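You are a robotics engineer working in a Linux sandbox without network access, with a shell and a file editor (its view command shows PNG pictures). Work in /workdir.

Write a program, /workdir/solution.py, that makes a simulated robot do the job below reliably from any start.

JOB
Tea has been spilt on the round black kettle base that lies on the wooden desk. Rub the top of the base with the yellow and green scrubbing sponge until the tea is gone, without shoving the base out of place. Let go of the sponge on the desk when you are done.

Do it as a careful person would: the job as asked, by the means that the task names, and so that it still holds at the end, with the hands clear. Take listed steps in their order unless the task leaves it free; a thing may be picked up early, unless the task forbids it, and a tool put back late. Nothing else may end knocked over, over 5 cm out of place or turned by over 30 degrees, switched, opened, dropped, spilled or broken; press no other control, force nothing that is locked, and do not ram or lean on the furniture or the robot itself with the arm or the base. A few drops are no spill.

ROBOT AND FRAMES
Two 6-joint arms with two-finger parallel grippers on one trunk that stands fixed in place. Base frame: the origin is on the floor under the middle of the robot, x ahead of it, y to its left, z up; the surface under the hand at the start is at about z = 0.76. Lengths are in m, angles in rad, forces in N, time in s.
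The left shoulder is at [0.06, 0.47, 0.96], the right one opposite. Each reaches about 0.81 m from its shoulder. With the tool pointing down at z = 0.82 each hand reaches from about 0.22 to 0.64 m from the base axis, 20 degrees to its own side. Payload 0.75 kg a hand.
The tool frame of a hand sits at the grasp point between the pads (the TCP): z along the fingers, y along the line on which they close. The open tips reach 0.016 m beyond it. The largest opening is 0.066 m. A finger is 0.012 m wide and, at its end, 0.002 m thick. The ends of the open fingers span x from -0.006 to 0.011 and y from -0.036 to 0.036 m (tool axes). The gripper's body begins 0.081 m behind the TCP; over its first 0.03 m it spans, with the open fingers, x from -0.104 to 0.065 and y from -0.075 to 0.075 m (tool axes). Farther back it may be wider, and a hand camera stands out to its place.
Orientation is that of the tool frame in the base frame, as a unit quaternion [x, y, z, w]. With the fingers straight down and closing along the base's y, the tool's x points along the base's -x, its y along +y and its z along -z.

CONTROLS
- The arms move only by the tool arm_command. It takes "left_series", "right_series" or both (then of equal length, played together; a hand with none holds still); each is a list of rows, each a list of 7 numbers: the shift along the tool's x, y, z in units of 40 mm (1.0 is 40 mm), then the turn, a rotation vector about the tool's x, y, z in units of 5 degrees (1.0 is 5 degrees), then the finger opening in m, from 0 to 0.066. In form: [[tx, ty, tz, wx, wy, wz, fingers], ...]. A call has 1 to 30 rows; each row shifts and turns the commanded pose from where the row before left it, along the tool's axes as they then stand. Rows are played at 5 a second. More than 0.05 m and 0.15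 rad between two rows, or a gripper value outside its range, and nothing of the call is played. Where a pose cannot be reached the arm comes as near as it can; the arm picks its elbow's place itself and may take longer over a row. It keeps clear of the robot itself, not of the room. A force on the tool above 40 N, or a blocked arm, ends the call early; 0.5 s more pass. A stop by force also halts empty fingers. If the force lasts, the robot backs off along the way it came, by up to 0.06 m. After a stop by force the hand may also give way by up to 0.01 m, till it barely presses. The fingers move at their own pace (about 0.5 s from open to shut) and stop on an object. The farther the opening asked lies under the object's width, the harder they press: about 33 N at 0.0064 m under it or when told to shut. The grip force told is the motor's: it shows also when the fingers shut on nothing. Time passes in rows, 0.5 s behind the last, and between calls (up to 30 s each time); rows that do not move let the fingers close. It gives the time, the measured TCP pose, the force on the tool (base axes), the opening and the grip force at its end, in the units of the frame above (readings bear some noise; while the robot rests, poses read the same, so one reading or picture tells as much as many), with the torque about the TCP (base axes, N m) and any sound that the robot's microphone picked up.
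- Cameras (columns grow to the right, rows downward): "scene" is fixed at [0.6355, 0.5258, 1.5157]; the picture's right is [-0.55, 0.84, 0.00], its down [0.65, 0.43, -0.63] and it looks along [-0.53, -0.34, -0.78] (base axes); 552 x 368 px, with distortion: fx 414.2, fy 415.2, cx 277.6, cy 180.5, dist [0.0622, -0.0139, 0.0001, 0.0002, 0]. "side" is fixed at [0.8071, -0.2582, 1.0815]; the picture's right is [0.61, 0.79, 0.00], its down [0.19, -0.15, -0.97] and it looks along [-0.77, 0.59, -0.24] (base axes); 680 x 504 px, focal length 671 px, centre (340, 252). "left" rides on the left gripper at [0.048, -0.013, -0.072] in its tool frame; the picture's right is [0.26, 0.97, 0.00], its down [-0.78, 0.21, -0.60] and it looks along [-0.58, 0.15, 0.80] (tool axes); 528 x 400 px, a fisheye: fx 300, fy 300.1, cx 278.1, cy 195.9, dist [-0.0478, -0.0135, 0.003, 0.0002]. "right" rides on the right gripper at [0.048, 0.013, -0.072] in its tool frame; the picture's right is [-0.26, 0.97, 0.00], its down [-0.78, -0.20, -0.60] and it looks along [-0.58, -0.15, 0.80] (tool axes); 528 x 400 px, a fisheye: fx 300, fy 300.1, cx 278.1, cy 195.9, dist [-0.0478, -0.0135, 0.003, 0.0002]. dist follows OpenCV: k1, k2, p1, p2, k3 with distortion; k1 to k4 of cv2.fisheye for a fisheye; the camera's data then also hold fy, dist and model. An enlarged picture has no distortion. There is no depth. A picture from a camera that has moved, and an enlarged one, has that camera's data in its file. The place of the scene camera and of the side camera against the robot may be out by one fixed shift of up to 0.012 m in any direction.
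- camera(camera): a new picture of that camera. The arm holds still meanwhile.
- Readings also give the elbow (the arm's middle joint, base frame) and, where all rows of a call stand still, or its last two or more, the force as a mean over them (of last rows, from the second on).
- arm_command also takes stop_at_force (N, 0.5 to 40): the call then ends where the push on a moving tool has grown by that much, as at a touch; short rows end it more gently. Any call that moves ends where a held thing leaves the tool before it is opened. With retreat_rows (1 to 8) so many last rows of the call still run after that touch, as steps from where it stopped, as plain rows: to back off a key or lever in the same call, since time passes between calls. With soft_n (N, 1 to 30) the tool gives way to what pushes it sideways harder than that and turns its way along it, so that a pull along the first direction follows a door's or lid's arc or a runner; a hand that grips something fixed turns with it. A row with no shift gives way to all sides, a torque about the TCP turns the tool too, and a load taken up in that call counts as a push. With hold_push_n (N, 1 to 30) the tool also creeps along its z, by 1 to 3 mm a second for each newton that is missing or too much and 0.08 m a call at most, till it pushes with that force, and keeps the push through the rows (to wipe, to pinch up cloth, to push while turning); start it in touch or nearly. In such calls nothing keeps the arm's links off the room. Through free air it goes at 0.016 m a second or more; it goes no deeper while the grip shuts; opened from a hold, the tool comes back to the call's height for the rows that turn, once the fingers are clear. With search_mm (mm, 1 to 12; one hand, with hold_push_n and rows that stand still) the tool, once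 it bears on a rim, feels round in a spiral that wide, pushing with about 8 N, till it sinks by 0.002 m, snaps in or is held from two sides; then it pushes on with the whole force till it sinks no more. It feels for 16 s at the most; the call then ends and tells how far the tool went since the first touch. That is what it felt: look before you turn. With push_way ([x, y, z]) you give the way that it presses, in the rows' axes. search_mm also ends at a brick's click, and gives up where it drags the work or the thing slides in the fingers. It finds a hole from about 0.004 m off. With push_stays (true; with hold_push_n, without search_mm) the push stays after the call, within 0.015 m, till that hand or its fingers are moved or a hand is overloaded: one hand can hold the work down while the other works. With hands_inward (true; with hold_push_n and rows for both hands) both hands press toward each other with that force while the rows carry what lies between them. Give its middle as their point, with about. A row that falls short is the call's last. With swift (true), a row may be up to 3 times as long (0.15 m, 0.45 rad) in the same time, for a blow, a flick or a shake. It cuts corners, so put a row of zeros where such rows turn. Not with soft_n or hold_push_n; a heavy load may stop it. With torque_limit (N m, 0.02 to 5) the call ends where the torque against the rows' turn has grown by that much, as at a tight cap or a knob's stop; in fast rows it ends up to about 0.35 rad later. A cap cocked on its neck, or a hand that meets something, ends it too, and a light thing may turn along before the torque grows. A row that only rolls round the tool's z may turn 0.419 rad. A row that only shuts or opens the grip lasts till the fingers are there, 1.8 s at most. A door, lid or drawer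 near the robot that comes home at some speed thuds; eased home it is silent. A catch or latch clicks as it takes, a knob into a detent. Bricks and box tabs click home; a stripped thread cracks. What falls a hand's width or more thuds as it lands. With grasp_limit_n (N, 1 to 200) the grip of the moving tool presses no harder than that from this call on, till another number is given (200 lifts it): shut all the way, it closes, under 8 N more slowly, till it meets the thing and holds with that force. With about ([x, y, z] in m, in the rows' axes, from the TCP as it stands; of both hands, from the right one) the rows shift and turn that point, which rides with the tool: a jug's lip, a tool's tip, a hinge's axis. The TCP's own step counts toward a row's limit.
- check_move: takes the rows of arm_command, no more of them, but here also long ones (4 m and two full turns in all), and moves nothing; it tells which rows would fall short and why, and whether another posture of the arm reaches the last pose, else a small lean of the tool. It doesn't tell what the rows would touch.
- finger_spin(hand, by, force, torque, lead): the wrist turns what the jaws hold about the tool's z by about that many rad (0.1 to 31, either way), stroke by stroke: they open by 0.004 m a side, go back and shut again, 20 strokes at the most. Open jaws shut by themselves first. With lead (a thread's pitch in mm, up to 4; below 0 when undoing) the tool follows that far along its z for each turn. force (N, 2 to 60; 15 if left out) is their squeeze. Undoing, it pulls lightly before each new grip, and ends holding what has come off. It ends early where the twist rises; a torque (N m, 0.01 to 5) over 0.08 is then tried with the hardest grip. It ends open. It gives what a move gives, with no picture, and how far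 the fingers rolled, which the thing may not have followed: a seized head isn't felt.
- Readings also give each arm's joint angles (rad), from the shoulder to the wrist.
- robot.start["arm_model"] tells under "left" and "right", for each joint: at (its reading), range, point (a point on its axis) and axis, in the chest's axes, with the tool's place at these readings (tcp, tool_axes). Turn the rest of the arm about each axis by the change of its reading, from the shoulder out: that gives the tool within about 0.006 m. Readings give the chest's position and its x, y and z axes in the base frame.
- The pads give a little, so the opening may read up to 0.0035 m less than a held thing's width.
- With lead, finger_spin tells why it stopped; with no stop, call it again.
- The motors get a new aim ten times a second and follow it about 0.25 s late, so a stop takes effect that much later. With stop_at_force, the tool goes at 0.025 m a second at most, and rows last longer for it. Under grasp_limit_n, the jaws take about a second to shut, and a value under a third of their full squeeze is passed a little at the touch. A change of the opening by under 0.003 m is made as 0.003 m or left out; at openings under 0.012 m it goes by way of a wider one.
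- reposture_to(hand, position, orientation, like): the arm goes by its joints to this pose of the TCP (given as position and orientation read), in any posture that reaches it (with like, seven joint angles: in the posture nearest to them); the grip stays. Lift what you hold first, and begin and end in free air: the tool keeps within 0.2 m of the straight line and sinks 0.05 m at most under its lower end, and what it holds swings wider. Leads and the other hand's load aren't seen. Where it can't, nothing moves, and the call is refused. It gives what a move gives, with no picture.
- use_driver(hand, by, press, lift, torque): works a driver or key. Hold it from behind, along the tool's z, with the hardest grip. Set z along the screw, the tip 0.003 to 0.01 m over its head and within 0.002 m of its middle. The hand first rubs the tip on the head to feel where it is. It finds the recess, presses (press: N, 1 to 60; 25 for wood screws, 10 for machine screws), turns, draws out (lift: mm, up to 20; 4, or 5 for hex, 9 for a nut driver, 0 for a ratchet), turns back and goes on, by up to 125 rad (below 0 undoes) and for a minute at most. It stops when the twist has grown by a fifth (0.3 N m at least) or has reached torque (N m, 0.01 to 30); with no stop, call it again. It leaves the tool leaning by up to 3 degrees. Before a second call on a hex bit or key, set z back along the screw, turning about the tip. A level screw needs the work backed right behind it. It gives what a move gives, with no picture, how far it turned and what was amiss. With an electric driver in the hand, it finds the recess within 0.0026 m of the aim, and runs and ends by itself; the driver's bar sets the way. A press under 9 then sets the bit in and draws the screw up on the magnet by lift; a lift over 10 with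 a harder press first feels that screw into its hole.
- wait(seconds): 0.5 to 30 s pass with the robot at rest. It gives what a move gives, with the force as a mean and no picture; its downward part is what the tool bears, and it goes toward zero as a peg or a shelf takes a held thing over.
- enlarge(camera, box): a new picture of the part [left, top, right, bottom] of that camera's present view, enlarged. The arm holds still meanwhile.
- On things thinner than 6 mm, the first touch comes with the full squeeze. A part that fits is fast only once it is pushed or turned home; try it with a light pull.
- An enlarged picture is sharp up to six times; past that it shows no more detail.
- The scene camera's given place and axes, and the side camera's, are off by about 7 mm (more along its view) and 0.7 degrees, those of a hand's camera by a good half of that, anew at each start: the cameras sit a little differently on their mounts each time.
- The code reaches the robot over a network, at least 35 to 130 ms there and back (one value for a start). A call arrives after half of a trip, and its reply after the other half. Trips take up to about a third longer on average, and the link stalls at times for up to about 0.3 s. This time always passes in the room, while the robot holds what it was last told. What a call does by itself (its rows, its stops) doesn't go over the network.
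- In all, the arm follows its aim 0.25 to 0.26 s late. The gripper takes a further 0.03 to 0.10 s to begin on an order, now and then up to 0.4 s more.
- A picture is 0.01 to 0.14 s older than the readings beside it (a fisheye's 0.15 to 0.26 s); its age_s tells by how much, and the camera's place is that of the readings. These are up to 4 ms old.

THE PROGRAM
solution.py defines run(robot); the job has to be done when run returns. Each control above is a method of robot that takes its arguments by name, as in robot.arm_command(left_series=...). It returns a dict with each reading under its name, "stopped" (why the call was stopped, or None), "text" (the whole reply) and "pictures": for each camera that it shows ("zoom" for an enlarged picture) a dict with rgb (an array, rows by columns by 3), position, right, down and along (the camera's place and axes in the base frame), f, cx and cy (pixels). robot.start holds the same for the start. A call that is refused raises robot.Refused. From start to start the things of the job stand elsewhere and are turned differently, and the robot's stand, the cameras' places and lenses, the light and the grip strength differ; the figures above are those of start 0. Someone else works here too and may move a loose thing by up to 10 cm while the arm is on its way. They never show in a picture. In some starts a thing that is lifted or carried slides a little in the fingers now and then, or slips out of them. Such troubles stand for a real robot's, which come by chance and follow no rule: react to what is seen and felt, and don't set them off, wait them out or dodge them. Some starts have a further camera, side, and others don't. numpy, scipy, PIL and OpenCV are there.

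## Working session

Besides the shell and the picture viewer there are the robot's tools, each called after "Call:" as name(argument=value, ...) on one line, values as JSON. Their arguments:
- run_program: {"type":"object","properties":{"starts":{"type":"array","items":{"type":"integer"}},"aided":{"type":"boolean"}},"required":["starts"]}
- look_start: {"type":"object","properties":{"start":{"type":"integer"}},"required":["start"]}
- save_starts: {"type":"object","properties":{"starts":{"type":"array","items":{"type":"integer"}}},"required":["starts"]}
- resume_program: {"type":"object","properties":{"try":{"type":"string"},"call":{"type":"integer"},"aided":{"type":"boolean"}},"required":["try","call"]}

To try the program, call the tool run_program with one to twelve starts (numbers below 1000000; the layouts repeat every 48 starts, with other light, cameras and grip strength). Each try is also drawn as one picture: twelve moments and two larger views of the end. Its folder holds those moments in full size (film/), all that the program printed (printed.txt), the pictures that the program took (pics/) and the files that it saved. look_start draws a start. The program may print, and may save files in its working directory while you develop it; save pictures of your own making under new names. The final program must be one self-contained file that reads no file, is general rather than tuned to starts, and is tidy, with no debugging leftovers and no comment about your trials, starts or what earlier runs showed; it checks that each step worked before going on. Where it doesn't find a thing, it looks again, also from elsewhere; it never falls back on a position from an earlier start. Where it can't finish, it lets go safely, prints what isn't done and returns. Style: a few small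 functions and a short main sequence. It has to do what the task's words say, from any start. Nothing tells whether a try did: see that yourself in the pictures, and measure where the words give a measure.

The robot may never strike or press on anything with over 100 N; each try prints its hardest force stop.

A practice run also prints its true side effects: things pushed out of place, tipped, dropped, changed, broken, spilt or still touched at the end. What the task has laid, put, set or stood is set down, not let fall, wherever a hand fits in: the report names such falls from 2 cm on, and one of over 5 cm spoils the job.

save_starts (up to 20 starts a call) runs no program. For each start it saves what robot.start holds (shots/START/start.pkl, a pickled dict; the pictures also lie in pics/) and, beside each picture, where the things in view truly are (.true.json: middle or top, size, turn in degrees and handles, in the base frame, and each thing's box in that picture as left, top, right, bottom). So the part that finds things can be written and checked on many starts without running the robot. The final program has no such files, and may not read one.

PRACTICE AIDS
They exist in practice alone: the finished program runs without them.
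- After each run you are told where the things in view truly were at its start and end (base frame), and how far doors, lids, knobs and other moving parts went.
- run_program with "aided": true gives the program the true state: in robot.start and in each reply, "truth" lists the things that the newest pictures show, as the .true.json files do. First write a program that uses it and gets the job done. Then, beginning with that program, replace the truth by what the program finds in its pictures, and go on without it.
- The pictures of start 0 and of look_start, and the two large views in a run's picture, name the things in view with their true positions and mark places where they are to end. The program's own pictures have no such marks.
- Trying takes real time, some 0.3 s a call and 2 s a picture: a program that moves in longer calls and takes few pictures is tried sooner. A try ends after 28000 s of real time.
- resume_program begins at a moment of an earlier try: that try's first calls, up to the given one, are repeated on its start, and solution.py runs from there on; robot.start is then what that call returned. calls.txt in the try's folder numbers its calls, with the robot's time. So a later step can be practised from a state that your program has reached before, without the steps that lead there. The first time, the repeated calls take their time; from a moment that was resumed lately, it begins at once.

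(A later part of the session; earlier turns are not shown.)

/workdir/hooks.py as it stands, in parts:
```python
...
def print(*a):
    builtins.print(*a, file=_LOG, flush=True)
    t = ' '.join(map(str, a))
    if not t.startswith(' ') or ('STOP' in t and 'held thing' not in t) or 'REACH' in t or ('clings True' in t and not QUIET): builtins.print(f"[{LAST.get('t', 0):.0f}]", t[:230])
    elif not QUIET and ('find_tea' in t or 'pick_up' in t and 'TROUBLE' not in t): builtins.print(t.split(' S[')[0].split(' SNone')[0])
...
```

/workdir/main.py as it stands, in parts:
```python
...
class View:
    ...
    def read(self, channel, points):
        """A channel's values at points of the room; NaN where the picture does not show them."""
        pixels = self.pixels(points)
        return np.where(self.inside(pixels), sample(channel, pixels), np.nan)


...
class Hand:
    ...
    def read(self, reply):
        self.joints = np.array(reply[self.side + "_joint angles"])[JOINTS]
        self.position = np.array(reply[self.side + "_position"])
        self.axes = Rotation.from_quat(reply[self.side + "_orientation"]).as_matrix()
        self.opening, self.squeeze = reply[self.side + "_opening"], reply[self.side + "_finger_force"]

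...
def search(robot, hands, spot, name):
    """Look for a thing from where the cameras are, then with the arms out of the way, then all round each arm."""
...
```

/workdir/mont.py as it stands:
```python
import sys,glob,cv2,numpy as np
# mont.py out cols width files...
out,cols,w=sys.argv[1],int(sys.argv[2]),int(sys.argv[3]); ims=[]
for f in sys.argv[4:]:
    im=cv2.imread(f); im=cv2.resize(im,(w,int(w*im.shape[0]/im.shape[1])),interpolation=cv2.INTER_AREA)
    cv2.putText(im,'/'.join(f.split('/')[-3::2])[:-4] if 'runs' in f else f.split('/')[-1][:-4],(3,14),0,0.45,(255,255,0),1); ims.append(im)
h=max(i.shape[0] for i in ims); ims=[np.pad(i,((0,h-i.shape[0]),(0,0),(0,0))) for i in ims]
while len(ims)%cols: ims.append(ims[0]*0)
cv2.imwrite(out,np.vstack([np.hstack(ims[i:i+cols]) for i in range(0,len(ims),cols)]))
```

Call:
run_program(starts=[38,39,40,41,42,44], aided=true)

```text
start 38: the program ran to its end; ended at 1050 s after 804 calls; force stops 0; side effects: none; picture: runs/037_start38/film.png
truly, at the start (base frame, m): sponge middle [0.393, -0.132, 0.776]; kettle base middle [0.39, 0.07, 0.771], turned -90.0 degrees; iron cord middle [0.554, 0.077, 0.795]; soldering station power switch middle [0.56, -0.204, 0.819], turned to -12.0 degrees (shut -12.0, open 12.0); solder reel middle [0.512, -0.26, 0.796], turned -90.0 degrees; soldering station heat dial middle [0.556, -0.166, 0.788], turned to 0.0 degrees (shut 0.0, open 180.0); gooseneck holder middle [0.443, 0.339, 0.801], turned -90.0 degrees; soldering iron middle [0.541, 0.413, 0.869], turned -6.0 degrees; driver board middle [0.505, -0.36, 0.764], turned -82.0 degrees; parts bag middle [0.585, 0.24, 0.77], turned -75.0 degrees; soldering station middle [0.623, -0.16, 0.805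], turned -90.0 degrees; usb stick middle [0.484, 0.399, 0.764], turned 110.0 degrees; cordless drill trigger middle [0.69, 0.307, 0.935], slid to -0.0 (shut 0.0, open 0.008); plywood tag middle [0.595, -0.37, 0.762], turned -96.0 degrees; small measuring cup middle [0.575, 0.365, 0.785], turned -90.0 degrees; lithium cell middle [0.498, -0.481, 0.769], turned -85.0 degrees
truly, at the end (base frame, m): sponge middle [0.27, -0.02, 0.776]; kettle base middle [0.401, 0.107, 0.771], turned -99.0 degrees; soldering iron middle [0.541, 0.413, 0.869], turned -6.0 degrees; needle-nose pliers middle [0.406, 0.448, 0.765], turned -140.0 degrees; gooseneck holder middle [0.443, 0.339, 0.801], turned -90.0 degrees; iron cord middle [0.556, 0.079, 0.795]; screwdriver middle [0.617, 0.456, 1.055], turned -90.0 degrees; soldering station heat dial middle [0.556, -0.166, 0.788], turned to 0.0 degrees (shut 0.0, open 180.0); paint marker middle [0.616, 0.496, 1.021], turned -90.0 degrees; soldering station power switch middle [0.56, -0.204, 0.819], turned to -12.0 degrees (shut -12.0, open 12.0); usb stick middle [0.484, 0.399, 0.764], turned 110.0 degrees; solder reel middle [0.512, -0.26, 0.796], turned -90.0 degrees; screwdriver middle [0.664, 0.463, 1.036], turned -90.0 degrees; screwdriver middle [0.662, 0.493, 1.034], turned -90.0 degrees; screwdriver middle [0.658, 0.529, 1.043], turned -90.0 degrees; iron stand middle [0.553, 0.468, 0.826], turned -90.0 degrees
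truly, parts that move: soldering station power switch turns from -12 (shut) to 12 (open) degrees: -12 at the start, -12 to -12 on the way, -12 at the end; soldering station heat dial turns from 0 (shut) to 180 (open) degrees: 0 at the start, 0 to 0 on the way, 0 at the end; cordless drill trigger slides from 0 (shut) to 8 (open) mm: -0 at the start, -0 to -0 on the way, -0 at the end; test cradle clamp turns from 0 (shut) to 105 (open) degrees: 105 at the start, 105 to 105 on the way, 105 at the end
[1050] 0:!8.0 1:!13.0 2:.0 0:!10.0!6!0.0 1:!11.0 2:.0 0:!19.0 1:.0 2:.0 0:!8.0 1:.0 2:.0 0:.0 1:!22.0 2:.0 0:.0 1:.0 2:.0

start 39: the program ran to its end; ended at 923 s after 655 calls; force stops 0; side effects: none; picture: runs/037_start39/film.png
truly, at the start (base frame, m): sponge middle [0.378, -0.147, 0.776]; kettle base middle [0.49, 0.12, 0.771], turned -90.0 degrees; gooseneck holder middle [0.543, 0.389, 0.801], turned -90.0 degrees; iron cord middle [0.654, 0.128, 0.795]; soldering iron middle [0.641, 0.463, 0.869], turned -6.0 degrees; parts bag middle [0.685, 0.29, 0.77], turned -75.0 degrees; usb stick middle [0.584, 0.449, 0.764], turned 110.0 degrees; needle-nose pliers middle [0.506, 0.498, 0.765], turned -140.0 degrees; small measuring cup middle [0.675, 0.415, 0.785], turned -90.0 degrees; cordless drill trigger middle [0.79, 0.357, 0.935], slid to -0.0 (shut 0.0, open 0.008); cordless drill middle [0.79, 0.334, 0.885], turned 180.0 degrees; drill chuck middle [0.79, 0.428, 0.982], turned to -0.0 degrees (shut 0.0, open 360.0); iron stand middle [0.653, 0.518, 0.826], turned -90.0 degrees
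truly, at the end (base frame, m): sponge middle [0.358, -0.018, 0.776]; kettle base middle [0.49, 0.12, 0.771], turned -90.0 degrees; soldering station heat dial middle [0.656, -0.116, 0.788], turned to 0.0 degrees (shut 0.0, open 180.0); soldering station power switch middle [0.66, -0.154, 0.819], turned to -12.0 degrees (shut -12.0, open 12.0); iron cord middle [0.654, 0.128, 0.795]; solder reel middle [0.612, -0.21, 0.796], turned -90.0 degrees; needle-nose pliers middle [0.506, 0.498, 0.765], turned -140.0 degrees; gooseneck holder middle [0.543, 0.389, 0.801], turned -90.0 degrees; soldering station middle [0.723, -0.11, 0.805], turned -90.0 degrees; driver board middle [0.605, -0.31, 0.764], turned -82.0 degrees; soldering iron middle [0.641, 0.463, 0.869], turned -6.0 degrees; usb stick middle [0.584, 0.449, 0.764], turned 110.0 degrees
truly, parts that move: cordless drill trigger slides from 0 (shut) to 8 (open) mm: -0 at the start, -0 to -0 on the way, -0 at the end; drill chuck turns from 0 (shut) to 360 (open) degrees: -0 at the start, -0 to -0 on the way, -0 at the end; soldering station heat dial turns from 0 (shut) to 180 (open) degrees: 0 at the start, 0 to 0 on the way, 0 at the end; soldering station power switch turns from -12 (shut) to 12 (open) degrees: -12 at the start, -12 to -12 on the way, -12 at the end; test cradle clamp turns from 0 (shut) to 105 (open) degrees: 105 at the start, 105 to 105 on the way, 105 at the end
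[923] 0:.0 1:.0 2:.0 0:.0 1:.0 2:.0 0:.0 1:.0 2:.0 0:!8.0 1:.0 2:.0 0:!9.0 1:.0 2:.0 0:!11.0 1:.0 2:.0

start 40: the program ran to its end; ended at 908 s after 711 calls; force stops 0; side effects: none; picture: runs/037_start40/film.png
truly, at the start (base frame, m): sponge middle [0.347, -0.055, 0.776]; soldering station power switch middle [0.56, -0.154, 0.819], turned to -12.0 degrees (shut -12.0, open 12.0); solder reel middle [0.512, -0.21, 0.796], turned -90.0 degrees; soldering station heat dial middle [0.556, -0.116, 0.788], turned to 0.0 degrees (shut 0.0, open 180.0); driver board middle [0.505, -0.31, 0.764], turned -82.0 degrees; kettle base middle [0.39, 0.12, 0.771], turned -90.0 degrees; soldering station middle [0.623, -0.11, 0.805], turned -90.0 degrees; plywood tag middle [0.595, -0.32, 0.762], turned -96.0 degrees; iron cord middle [0.554, 0.127, 0.795]; lithium cell middle [0.498, -0.431, 0.769], turned -85.0 degrees; gooseneck holder middle [0.443, 0.389, 0.801], turned -90.0 degrees; soldering iron middle [0.541, 0.463, 0.869], turned -6.0 degrees; flux brush middle [0.465, -0.51, 0.769], turned -90.0 degrees; parts bag middle [0.585, 0.29, 0.77], turned -75.0 degrees; drill charging dock middle [0.735, -0.305, 0.772], turned -90.0 degrees; test cradle clamp middle [0.55, -0.543, 0.847], turned to 105.0 degrees (shut 0.0, open 105.0)
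truly, at the end (base frame, m): sponge middle [0.277, -0.014, 0.776]; kettle base middle [0.403, 0.129, 0.771], turned -92.0 degrees; soldering iron middle [0.541, 0.463, 0.869], turned -6.0 degrees; soldering station heat dial middle [0.556, -0.116, 0.788], turned to 0.0 degrees (shut 0.0, open 180.0); gooseneck holder middle [0.443, 0.389, 0.801], turned -90.0 degrees; soldering station power switch middle [0.56, -0.154, 0.819], turned to -12.0 degrees (shut -12.0, open 12.0); needle-nose pliers middle [0.406, 0.498, 0.765], turned -140.0 degrees; iron cord middle [0.554, 0.128, 0.795]; solder reel middle [0.512, -0.21, 0.796], turned -90.0 degrees; screwdriver middle [0.617, 0.506, 1.055], turned -90.0 degrees; usb stick middle [0.484, 0.449, 0.764], turned 110.0 degrees; paint marker middle [0.616, 0.546, 1.021], turned -90.0 degrees; needle-nose pliers middle [0.608, 0.585, 1.026], turned -88.0 degrees; soldering station middle [0.623, -0.11, 0.805], turned -90.0 degrees; driver board middle [0.505, -0.31, 0.764], turned -82.0 degrees; needle-nose pliers middle [0.618, 0.635, 1.025], turned -90.0 degrees
truly, parts that move: soldering station power switch turns from -12 (shut) to 12 (open) degrees: -12 at the start, -12 to -12 on the way, -12 at the end; soldering station heat dial turns from 0 (shut) to 180 (open) degrees: 0 at the start, 0 to 0 on the way, 0 at the end; test cradle clamp turns from 0 (shut) to 105 (open) degrees: 105 at the start, 105 to 105 on the way, 105 at the end; cordless drill trigger slides from 0 (shut) to 8 (open) mm: -0 at the start, -0 to -0 on the way, -0 at the end; drill chuck turns from 0 (shut) to 360 (open) degrees: -0 at the start, -0 to -0 on the way, -0 at the end
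[103] T 0 the sponge does not lie where it did S[337, -6, 776, 792] B([390, 120], -90.0)
[908] 0:!22!10!0.0 1:.0 2:.0 0:!9.0 1:.0 2:.0 0:.0 1:.0 2:.0 0:.0 1:.0 2:.0 0:!8.0 1:.0 2:.0 0:!6.0 1:.0 2:.0

start 41: the program ran to its end; ended at 771 s after 602 calls; force stops 0; side effects: sponge is still touched; picture: runs/037_start41/film.png
truly, at the start (base frame, m): sponge middle [0.445, -0.165, 0.776]; kettle base middle [0.49, 0.22, 0.771], turned -90.0 degrees; iron cord middle [0.654, 0.227, 0.795]; gooseneck holder middle [0.543, 0.489, 0.801], turned -90.0 degrees; soldering station heat dial middle [0.656, -0.016, 0.788], turned to 0.0 degrees (shut 0.0, open 180.0); soldering station power switch middle [0.66, -0.054, 0.819], turned to -12.0 degrees (shut -12.0, open 12.0); solder reel middle [0.612, -0.11, 0.796], turned -90.0 degrees; parts bag middle [0.685, 0.39, 0.77], turned -75.0 degrees
truly, at the end (base frame, m): sponge middle [0.257, -0.412, 1.011]; gooseneck holder middle [0.543, 0.489, 0.801], turned -90.0 degrees; flux brush middle [0.565, -0.41, 0.769], turned -90.0 degrees; needle-nose pliers middle [0.506, 0.598, 0.765], turned -140.0 degrees; kettle base middle [0.49, 0.22, 0.771], turned -90.0 degrees; soldering iron middle [0.641, 0.563, 0.869], turned -6.0 degrees; test cradle clamp middle [0.65, -0.443, 0.847], turned to 105.0 degrees (shut 0.0, open 105.0); lithium cell middle [0.598, -0.331, 0.769], turned -85.0 degrees; usb stick middle [0.584, 0.549, 0.764], turned 110.0 degrees
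truly, parts that move: soldering station heat dial turns from 0 (shut) to 180 (open) degrees: 0 at the start, 0 to 0 on the way, 0 at the end; soldering station power switch turns from -12 (shut) to 12 (open) degrees: -12 at the start, -12 to -12 on the way, -12 at the end; test cradle clamp turns from 0 (shut) to 105 (open) degrees: 105 at the start, 105 to 105 on the way, 105 at the end; cell charger test button slides from 0 (shut) to 3 (open) mm: -0 at the start, -0 to -0 on the way, -0 at the end; charger front sprung contact slides from 0 (shut) to 7 (open) mm: -0 at the start, -0 to -0 on the way, -0 at the end
[717] T 13 the sponge does not lie where it did S[431, -144, 850, 874] B([490, 220], -90.0)
[731] T 14 the sponge does not lie where it did S[215, -418, 851, 875] B([490, 220], -90.0)
[744] T 15 the sponge does not lie where it did S[223, -410, 850, 876] B([490, 220], -90.0)
[757] T 16 the sponge does not lie where it did S[221, -416, 851, 878] B([490, 220], -90.0)
[769] T 17 the sponge does not lie where it did S[225, -414, 848, 875] B([490, 220], -90.0)
[771] 0:.0 1:.0 2:.0 0:.0 1:!24.0 2:.0 0:.0 1:.0 2:.0 0:.0 1:.0 2:.0 0:.0

start 42: the program ran to its end; ended at 972 s after 706 calls; force stops 0; side effects: none; picture: runs/037_start42/film.png
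truly, at the start (base frame, m): sponge middle [0.424, -0.052, 0.776]; kettle base middle [0.39, 0.12, 0.771], turned -90.0 degrees; iron cord middle [0.554, 0.127, 0.795]; gooseneck holder middle [0.443, 0.389, 0.801], turned -90.0 degrees; soldering station power switch middle [0.56, -0.154, 0.819], turned to -12.0 degrees (shut -12.0, open 12.0); soldering iron middle [0.541, 0.463, 0.869], turned -6.0 degrees; solder reel middle [0.512, -0.21, 0.796], turned -90.0 degrees; parts bag middle [0.585, 0.29, 0.77], turned -75.0 degrees; soldering station heat dial middle [0.556, -0.116, 0.788], turned to 0.0 degrees (shut 0.0, open 180.0); cordless drill trigger middle [0.69, 0.357, 0.935], slid to -0.0 (shut 0.0, open 0.008); usb stick middle [0.484, 0.449, 0.764], turned 110.0 degrees; driver board middle [0.505, -0.31, 0.764], turned -82.0 degrees; cordless drill middle [0.69, 0.334, 0.885], turned 180.0 degrees; small measuring cup middle [0.575, 0.415, 0.785], turned -90.0 degrees; soldering station middle [0.623, -0.11, 0.805], turned -90.0 degrees; needle-nose pliers middle [0.406, 0.498, 0.765], turned -140.0 degrees
truly, at the end (base frame, m): sponge middle [0.339, -0.014, 0.776]; kettle base middle [0.395, 0.123, 0.771], turned -87.0 degrees; soldering station heat dial middle [0.556, -0.116, 0.788], turned to 0.0 degrees (shut 0.0, open 180.0); soldering station power switch middle [0.56, -0.154, 0.819], turned to -12.0 degrees (shut -12.0, open 12.0); iron cord middle [0.554, 0.127, 0.795]; solder reel middle [0.512, -0.21, 0.796], turned -90.0 degrees; gooseneck holder middle [0.443, 0.389, 0.801], turned -90.0 degrees; soldering iron middle [0.541, 0.463, 0.869], turned -6.0 degrees; soldering station middle [0.623, -0.11, 0.805], turned -90.0 degrees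; needle-nose pliers middle [0.406, 0.498, 0.765], turned -140.0 degrees; driver board middle [0.505, -0.31, 0.764], turned -82.0 degrees; usb stick middle [0.484, 0.449, 0.764], turned 110.0 degrees; iron stand middle [0.553, 0.518, 0.826], turned -90.0 degrees; small measuring cup middle [0.575, 0.415, 0.785], turned -90.0 degrees; plywood tag middle [0.595, -0.32, 0.762], turned -96.0 degrees; parts bag middle [0.585, 0.29, 0.77], turned -75.0 degrees
truly, parts that move: soldering station power switch turns from -12 (shut) to 12 (open) degrees: -12 at the start, -12 to -12 on the way, -12 at the end; soldering station heat dial turns from 0 (shut) to 180 (open) degrees: 0 at the start, 0 to 0 on the way, 0 at the end; cordless drill trigger slides from 0 (shut) to 8 (open) mm: -0 at the start, -0 to -0 on the way, -0 at the end; test cradle clamp turns from 0 (shut) to 105 (open) degrees: 105 at the start, 105 to 105 on the way, 105 at the end; drill chuck turns from 0 (shut) to 360 (open) degrees: -0 at the start, -0 to -0 on the way, -0 at the end; small top drawer slides from 0 (shut) to 85 (open) mm: 0 at the start, 0 to 0 on the way, 0 at the end
[972] 0:.0 1:!9.0 2:.0 0:!7.0 1:.0 2:.0 0:.0 1:.0 2:.0 0:!11.0 1:.0 2:.0 0:.0 1:.0 2:.0 0:.0 1:.0 2:.0

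start 44: the program ran to its end; ended at 945 s after 715 calls; force stops 0; side effects: none; picture: runs/037_start44/film.png
truly, at the start (base frame, m): sponge middle [0.353, -0.077, 0.776]; kettle base middle [0.39, 0.17, 0.771], turned -90.0 degrees; iron cord middle [0.554, 0.177, 0.795]; soldering station power switch middle [0.56, -0.104, 0.819], turned to -12.0 degrees (shut -12.0, open 12.0); solder reel middle [0.512, -0.16, 0.796], turned -90.0 degrees; soldering iron middle [0.541, 0.513, 0.869], turned -6.0 degrees; soldering station heat dial middle [0.556, -0.066, 0.788], turned to 0.0 degrees (shut 0.0, open 180.0); gooseneck holder middle [0.443, 0.439, 0.801], turned -90.0 degrees; parts bag middle [0.585, 0.34, 0.77], turned -75.0 degrees; driver board middle [0.505, -0.26, 0.764], turned -82.0 degrees; cordless drill trigger middle [0.69, 0.407, 0.935], slid to -0.0 (shut 0.0, open 0.008); soldering station middle [0.623, -0.06, 0.805], turned -90.0 degrees; cordless drill middle [0.69, 0.384, 0.885], turned 180.0 degrees; drill chuck middle [0.69, 0.477, 0.982], turned to -0.0 degrees (shut 0.0, open 360.0); small measuring cup middle [0.575, 0.465, 0.785], turned -90.0 degrees
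truly, at the end (base frame, m): sponge middle [0.365, -0.004, 0.776]; kettle base middle [0.39, 0.17, 0.771], turned -90.0 degrees; soldering station heat dial middle [0.556, -0.066, 0.788], turned to 0.0 degrees (shut 0.0, open 180.0); soldering station power switch middle [0.56, -0.104, 0.819], turned to -12.0 degrees (shut -12.0, open 12.0); solder reel middle [0.512, -0.16, 0.796], turned -90.0 degrees; soldering station middle [0.623, -0.06, 0.805], turned -90.0 degrees; iron cord middle [0.554, 0.177, 0.795]; driver board middle [0.505, -0.26, 0.764], turned -82.0 degrees; gooseneck holder middle [0.443, 0.439, 0.801], turned -90.0 degrees; soldering iron middle [0.541, 0.513, 0.869], turned -6.0 degrees; needle-nose pliers middle [0.406, 0.548, 0.765], turned -140.0 degrees; usb stick middle [0.484, 0.499, 0.764], turned 110.0 degrees; plywood tag middle [0.595, -0.27, 0.762], turned -96.0 degrees; small measuring cup middle [0.575, 0.465, 0.785], turned -90.0 degrees; lithium cell middle [0.498, -0.381, 0.769], turned -85.0 degrees; iron stand middle [0.553, 0.568, 0.826], turned -90.0 degrees
truly, parts that move: soldering station power switch turns from -12 (shut) to 12 (open) degrees: -12 at the start, -12 to -12 on the way, -12 at the end; soldering station heat dial turns from 0 (shut) to 180 (open) degrees: 0 at the start, 0 to 0 on the way, 0 at the end; cordless drill trigger slides from 0 (shut) to 8 (open) mm: -0 at the start, -0 to -0 on the way, -0 at the end; drill chuck turns from 0 (shut) to 360 (open) degrees: -0 at the start, -0 to -0 on the way, -0 at the end; test cradle clamp turns from 0 (shut) to 105 (open) degrees: 105 at the start, 105 to 105 on the way, 105 at the end; bench power supply volts dial turns from 0 (shut) to 270 (open)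 degrees: 0 at the start, 0 to 0 on the way, 0 at the end; small monitor power switch turns from -12 (shut) to 12 (open) degrees: -12 at the start, -12 to -12 on the way, -12 at the end
[945] 0:!7.0 1:.0 2:.0 0:.0 1:.0 2:.0 0:.0 1:.0 2:.0 0:.0 1:.0 2:.0 0:!9.0 1:.0 2:.0 0:.0 1:!13.0 2:.0
```

```bash
cd /workdir && python3 - <<'EOF'
import re
for s in (38,40,42):
    L=open(f'runs/037_start{s}/log.txt').read().split('\n'); last=None
    print('==',s)
    for i,l in enumerate(L):
        m=re.search(r'B\(\[(-?\d+), (-?\d+)\]',l)
        if m:
            b=(int(m[1]),int(m[2]))
            if last and abs(b[0]-last[0])+abs(b[1]-last[1])>2:
                print('\n'.join(x[:130] for x in L[max(i-4,0):i+2] if 'seat' not in x)); print('--')
            last=b
L=open('runs/037_start41/log.txt').read().split('\n')
i=[k for k,l in enumerate(L) if 'T 13' in l][0]; print('\n'.join(x[:130] for x in L[i-16:i+1]))
L=open('runs/037_start40/log.txt').read().split('\n')
i=[k for k,l in enumerate(L) if 'T 0' in l][0]; print('\n'.join(x[:130] for x in L[i-14:i+1]))
EOF
```

```text
== 38
 REL 0:!10.0
 t235 fit_sponge [287, -16, 790] 141 [-1.1, 4.3] e0.46 n151 S[293, -8, 776, 792] B([390, 70], -90.0)
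 t241 fit_sponge [292, -10, 790] 141 [-0.2, -0.6] e0.41 n168 S[293, -8, 776, 792] B([390, 70], -90.0)
 t243 fit_sponge [293, -10, 790] 141 [-0.7, -0.5] e0.55 n208 S[293, -8, 776, 792] B([390, 70], -90.0)
 t249 fit_sponge [300, -9, 788] 143 [-1.2, -3.3] e0.85 n162 S[298, -4, 776, 792] B([393, 74], -91.0)
--
 ENT r+1 p0.0 T0 m6 x22 y5 z-5 w-5.8 r1.3 q-2.5 BACK
 t258 fit_sponge [291, -11, 789] 142 [-0.6, 3.5] e0.45 n153 S[296, -5, 776, 792] B([393, 74], -91.0)
 t264 fit_sponge [295, -7, 790] 142 [-0.3, -0.5] e0.46 n169 S[296, -5, 776, 792] B([393, 74], -91.0)
 t266 fit_sponge [296, -7, 790] 142 [-0.5, -0.6] e0.56 n209 S[296, -5, 776, 792] B([393, 74], -91.0)
 t272 fit_sponge [303, -3, 788] 145 [-0.9, -3.0] e0.78 n162 S[302, 2, 776, 792] B([397, 80], -91.0)
--
 ENT r+1 p0.0 T0 m9 x23 y5 z-5 w-5.2 r1.1 q-2.1 BACK
 t281 fit_sponge [295, -8, 788] 144 [-1.4, 3.4] e0.43 n149 S[301, 0, 776, 792] B([397, 80], -91.0)
 t287 fit_sponge [300, -2, 789] 145 [-0.3, -0.4] e0.48 n198 S[301, 0, 776, 792] B([397, 80], -91.0)
 t289 fit_sponge [300, -2, 789] 145 [-0.3, -0.5] e0.57 n210 S[301, 0, 776, 792] B([397, 80], -91.0)
 t295 fit_sponge [307, 1, 788] 149 [-0.3, -2.8] e0.74 n163 S[306, 5, 776, 792] B([401, 86], -91.0)
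--
 t300 fit_sponge [309, 1, 786] 148 [-2.0, -3.6] e1.97 n169 S[307, 6, 776, 793] B([401, 86], -91.0)
 t302 fit_sponge [309, 2, 786] 148 [-2.2, -3.5] e2.11 n169 S[307, 7, 776, 793] B([401, 86], -91.0)
 t309 fit_sponge [309, 0, 795] 167 [13.9, -4.8] e0.55 n139 S[308, -3, 782, 804] B([398, 91], -93.0)
 t309 clings True S[308, -3, 782, 804] B([398, 91], -93.0)
--
 t302 fit_sponge [309, 2, 786] 148 [-2.2, -3.5] e2.11 n169 S[307, 7, 776, 793] B([401, 86], -91.0)
 t309 fit_sponge [309, 0, 795] 167 [13.9, -4.8] e0.55 n139 S[308, -3, 782, 804] B([398, 91], -93.0)
 t309 clings True S[308, -3, 782, 804] B([398, 91], -93.0)
   STOP stopped in row 2 (right hand): the held thing left the tool; the commanded pose is now the measured one
 t323 fit_sponge [311, -9, 791] 9 [-4.9, 0.6] e0.35 n123 S[314, -1, 776, 792] B([403, 103], -95.0)
 t323 clings True S[314, -1, 776, 792] B([403, 103], -95.0)
--
 t339 clings False S[324, -14, 776, 792] B([403, 104], -96.0)
 t347 fit_sponge [326, -20, 790] 40 [-0.9, -0.4] e0.36 n143 S[324, -14, 776, 792] B([403, 104], -96.0)
 t351 fit_sponge [323, -18, 789] 40 [1.3, 1.1] e0.54 n173 S[324, -14, 776, 792] B([403, 104], -96.0)
 t353 fit_sponge [324, -18, 788] 40 [0.9, 0.8] e0.53 n177 S[324, -14, 776, 792] B([403, 104], -96.0)
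 t358 fit_sponge [323, -7, 788] 42 [4.3, 1.0] e0.74 n145 S[320, -4, 777, 793] B([401, 107], -99.0)
--
== 40
 ENT r-1 p0.0 T0 m8 x23 y-1 z-7 w-0.7 r-0.5 q-2.5 ok
 t127 fit_sponge [344, -1, 792] 127 [-0.5, 2.4] e1.70 n147 S[345, 1, 776, 792] B([391, 122], -90.0)
--
 ENT r-1 p0.0 T0 m8 x23 y-1 z-7 w-0.7 r-0.5 q-2.5 ok
 t127 fit_sponge [344, -1, 792] 127 [-0.5, 2.4] e1.70 n147 S[345, 1, 776, 792] B([391, 122], -90.0)
 t130 fit_sponge [347, 2, 792] 128 [-1.0, 3.1] e1.80 n147 S[347, 4, 776, 793] B([393, 126], -90.0)
--
 t127 fit_sponge [344, -1, 792] 127 [-0.5, 2.4] e1.70 n147 S[345, 1, 776, 792] B([391, 122], -90.0)
 t130 fit_sponge [347, 2, 792] 128 [-1.0, 3.1] e1.80 n147 S[347, 4, 776, 793] B([393, 126], -90.0)
 t132 fit_sponge [350, 6, 792] 129 [-1.3, 3.5] e1.82 n147 S[350, 8, 777, 794] B([394, 130], -89.0)
--
 t132 fit_sponge [350, 6, 792] 129 [-1.3, 3.5] e1.82 n147 S[350, 8, 777, 794] B([394, 130], -89.0)
   STOP stopped in row 4 (right hand): the held thing left the tool; the commanded pose is now the measured one
 t138 pick_up right [23, 10, 0] 3.0 S[358, 14, 817, 840] B([403, 129], -92.0) shift[5, 3, -1]
 t138 free_place [280, -15, 792] 113 [-1.3, 3.5]
--
== 42
 t109 pick_up right [24, 23, 0] 5.7 S[389, -46, 827, 844] B([390, 120], -90.0) shift[2, -1, 1]
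 t109 free_place [350, -25, 787] 161 [4.2, 1.9]
 t124 fit_sponge [321, -10, 799] 11 [14.3, -2.1] e0.58 n150 S[309, -10, 785, 808] B([390, 120], -90.0)
 t124 clings True S[309, -10, 785, 808] B([390, 120], -90.0)
 t139 fit_sponge [317, 15, 785] 165 [3.1, 3.9] e0.48 n134 S[310, 22, 776, 792] B([393, 121], -88.0)
 t141 clings False S[310, 22, 776, 792] B([393, 121], -88.0)
--
 t538 pick_up right [29, 22, 0] 4.9 S[375, -34, 826, 843] B([393, 121], -88.0) shift[2, -1, 1]
 t538 free_place [350, -25, 788] -19 [3.9, -0.6]
 t554 fit_sponge [344, -18, 805] 161 [8.0, -11.6] e0.35 n153 S[326, -14, 787, 813] B([393, 121], -88.0)
 t554 clings True S[326, -14, 787, 813] B([393, 121], -88.0)
 t568 fit_sponge [344, 6, 788] 144 [3.8, 1.8] e0.33 n135 S[335, 13, 776, 792] B([395, 123], -87.0)
 t572 fit_sponge [344, 6, 787] 144 [4.0, 2.5] e0.37 n137 S[335, 13, 776, 792] B([395, 123], -87.0)
--
 t678 clings False S[457, -127, 776, 792] B([490, 220], -90.0)
 t682 fit_sponge [456, -124, 792] 76 [3.7, 2.0] e0.31 n123 S[457, -127, 776, 792] B([490, 220], -90.0)
 REL 0:.0
 t684 fit_sponge [455, -124, 790] 76 [3.7, 2.3] e0.28 n124 S[457, -127, 776, 792] B([490, 220], -90.0)
 t691 fit_sponge [456, -121, 793] 77 [-0.1, 1.7] e0.30 n200 S[457, -127, 776, 792] B([490, 220], -90.0)
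 t693 fit_sponge [455, -121, 792] 77 [-0.1, 1.7] e0.31 n212 S[457, -127, 776, 792] B([490, 220], -90.0)
 t699 fit_sponge [463, -124, 790] 82 [0.2, -0.5] e0.40 n170 S[464, -127, 776, 792] B([490, 220], -90.0)
 t699 seat [22, 3, -2] -2.7
 ENT r+1 p0.0 T0 m7 x22 y3 z-2 w-2.7 r2.1 q0.6 BACK
 t709 fit_sponge [437, -148, 871] 48 [-7.3, -6.6] e0.53 n160 S[432, -143, 857, 881] B([490, 220], -90.0)
 t710 spot_upright None S[432, -143, 857, 881] B([490, 220], -90.0)
 t712 fit_sponge [435, -145, 870] 48 [-7.0, -6.3] e0.56 n160 S[430, -141, 855, 879] B([490, 220], -90.0)
 t714 spot_upright None S[430, -141, 855, 879] B([490, 220], -90.0)
 t716 fit_sponge [436, -147, 865] 47 [-7.2, -6.3] e0.55 n160 S[431, -143, 850, 875] B([490, 220], -90.0)
 t717 spot_upright None S[431, -144, 850, 874] B([490, 220], -90.0)
 t717 pick_up TROUBLE the sponge does not lie where it did S[431, -144, 850, 874] B([490, 220], -90.0)
T 13 the sponge does not lie where it did S[431, -144, 850, 874] B([490, 220], -90.0)
 t35 free_place [350, -50, 792] -19 [0.2, -3.5]
 t51 fit_sponge [344, -51, 836] 182 [-5.7, -30.8] e0.40 n143 S[335, -48, 798, 836] B([390, 120], -90.0)
 t51 clings True S[335, -48, 798, 836] B([390, 120], -90.0)
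 t63 fit_sponge [337, -49, 812] 177 [4.9, -12.6] e0.38 n156 S[327, -50, 786, 812] B([390, 120], -90.0)
 t63 clings True S[327, -50, 786, 812] B([390, 120], -90.0)
 t76 fit_sponge [329, -11, 789] 169 [-3.6, 2.1] e0.52 n132 S[329, -6, 776, 792] B([390, 120], -90.0)
 t76 clings True S[329, -6, 776, 792] B([390, 120], -90.0)
 t87 clings False S[337, -6, 776, 792] B([390, 120], -90.0)
 t96 fit_sponge [340, -30, 787] 136 [-11.6, -2.6] e0.49 n112 S[337, -6, 776, 792] B([390, 120], -90.0)
 t97 spot_upright None S[337, -6, 776, 792] B([390, 120], -90.0)
 t99 fit_sponge [340, -31, 787] 136 [-11.6, -2.4] e0.46 n113 S[337, -6, 776, 792] B([390, 120], -90.0)
 t100 spot_upright None S[337, -6, 776, 792] B([390, 120], -90.0)
 t102 fit_sponge [341, -30, 786] 136 [-11.8, -2.8] e0.47 n111 S[337, -6, 776, 792] B([390, 120], -90.0)
 t103 spot_upright None S[337, -6, 776, 792] B([390, 120], -90.0)
T 0 the sponge does not lie where it did S[337, -6, 776, 792] B([390, 120], -90.0)
```

```bash
cd /workdir && grep -n "^[0-9]* 9[5-7]\.\|^[0-9]* 70[0-9]\." runs/037_start40/calls.txt | head -5; grep "^[0-9]* \(699\|70[0-9]\)\." runs/037_start41/calls.txt; ls runs/037_start40/pics | grep png | sed -n 14,30p | tr '\n' ' '; ls runs/037_start41/pics | grep png | tail -50 | tr '\n' ' '
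```

```text
79:79 95.1 s arm_command
80:80 96.2 s wait
81:81 96.2 s camera
82:82 97.3 s wait
83:83 97.3 s camera
519 699.0 s wait
520 699.1 s camera
521 702.7 s arm_command
522 708.1 s arm_command
523 709.2 s wait
524 709.2 s camera
027_right.png 031_right.png 034_right.png 047_right.png 050_right.png 052_right.png 053_scene.png 054_zoom.png 061_right.png 064_right.png 066_right.png 067_zoom.png 075_right.png 077_right.png 079_right.png 080_zoom.png 088_right.png 491_left.png 494_left.png 497_left.png 507_left.png 509_left.png 515_left.png 521_right.png 525_right.png 528_right.png 531_right.png 534_right.png 537_right.png 540_right.png 551_right.png 553_right.png 556_right.png 559_right.png 563_right.png 566_right.png 570_right.png 574_right.png 576_right.png 579_right.png 581_right.png 584_right.png 586_right.png 591_right.png 593_right.png 596_right.png 598_right.png 601_right.png 603_right.png 608_right.png 610_right.png 613_right.png 615_right.png 618_right.png 620_right.png 624_right.png 626_right.png 629_right.png 631_right.png 634_right.png 636_right.png 640_right.png 642_right.png 645_right.png 647_right.png 650_right.png 652_right.png 
```

```bash
cd /workdir && python3 mont.py my/a.png 4 480 $(ls runs/037_start40/pics/*.png | awk -F/ '{n=$4+0; if (n>=88 && n<=100) print}' | grep right | head -4) $(ls runs/037_start41/pics/*.png | awk -F/ '{n=$4+0; if (n>=576 && n<=588) print}' | grep right | head -4)
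```

```text
(no output)
```

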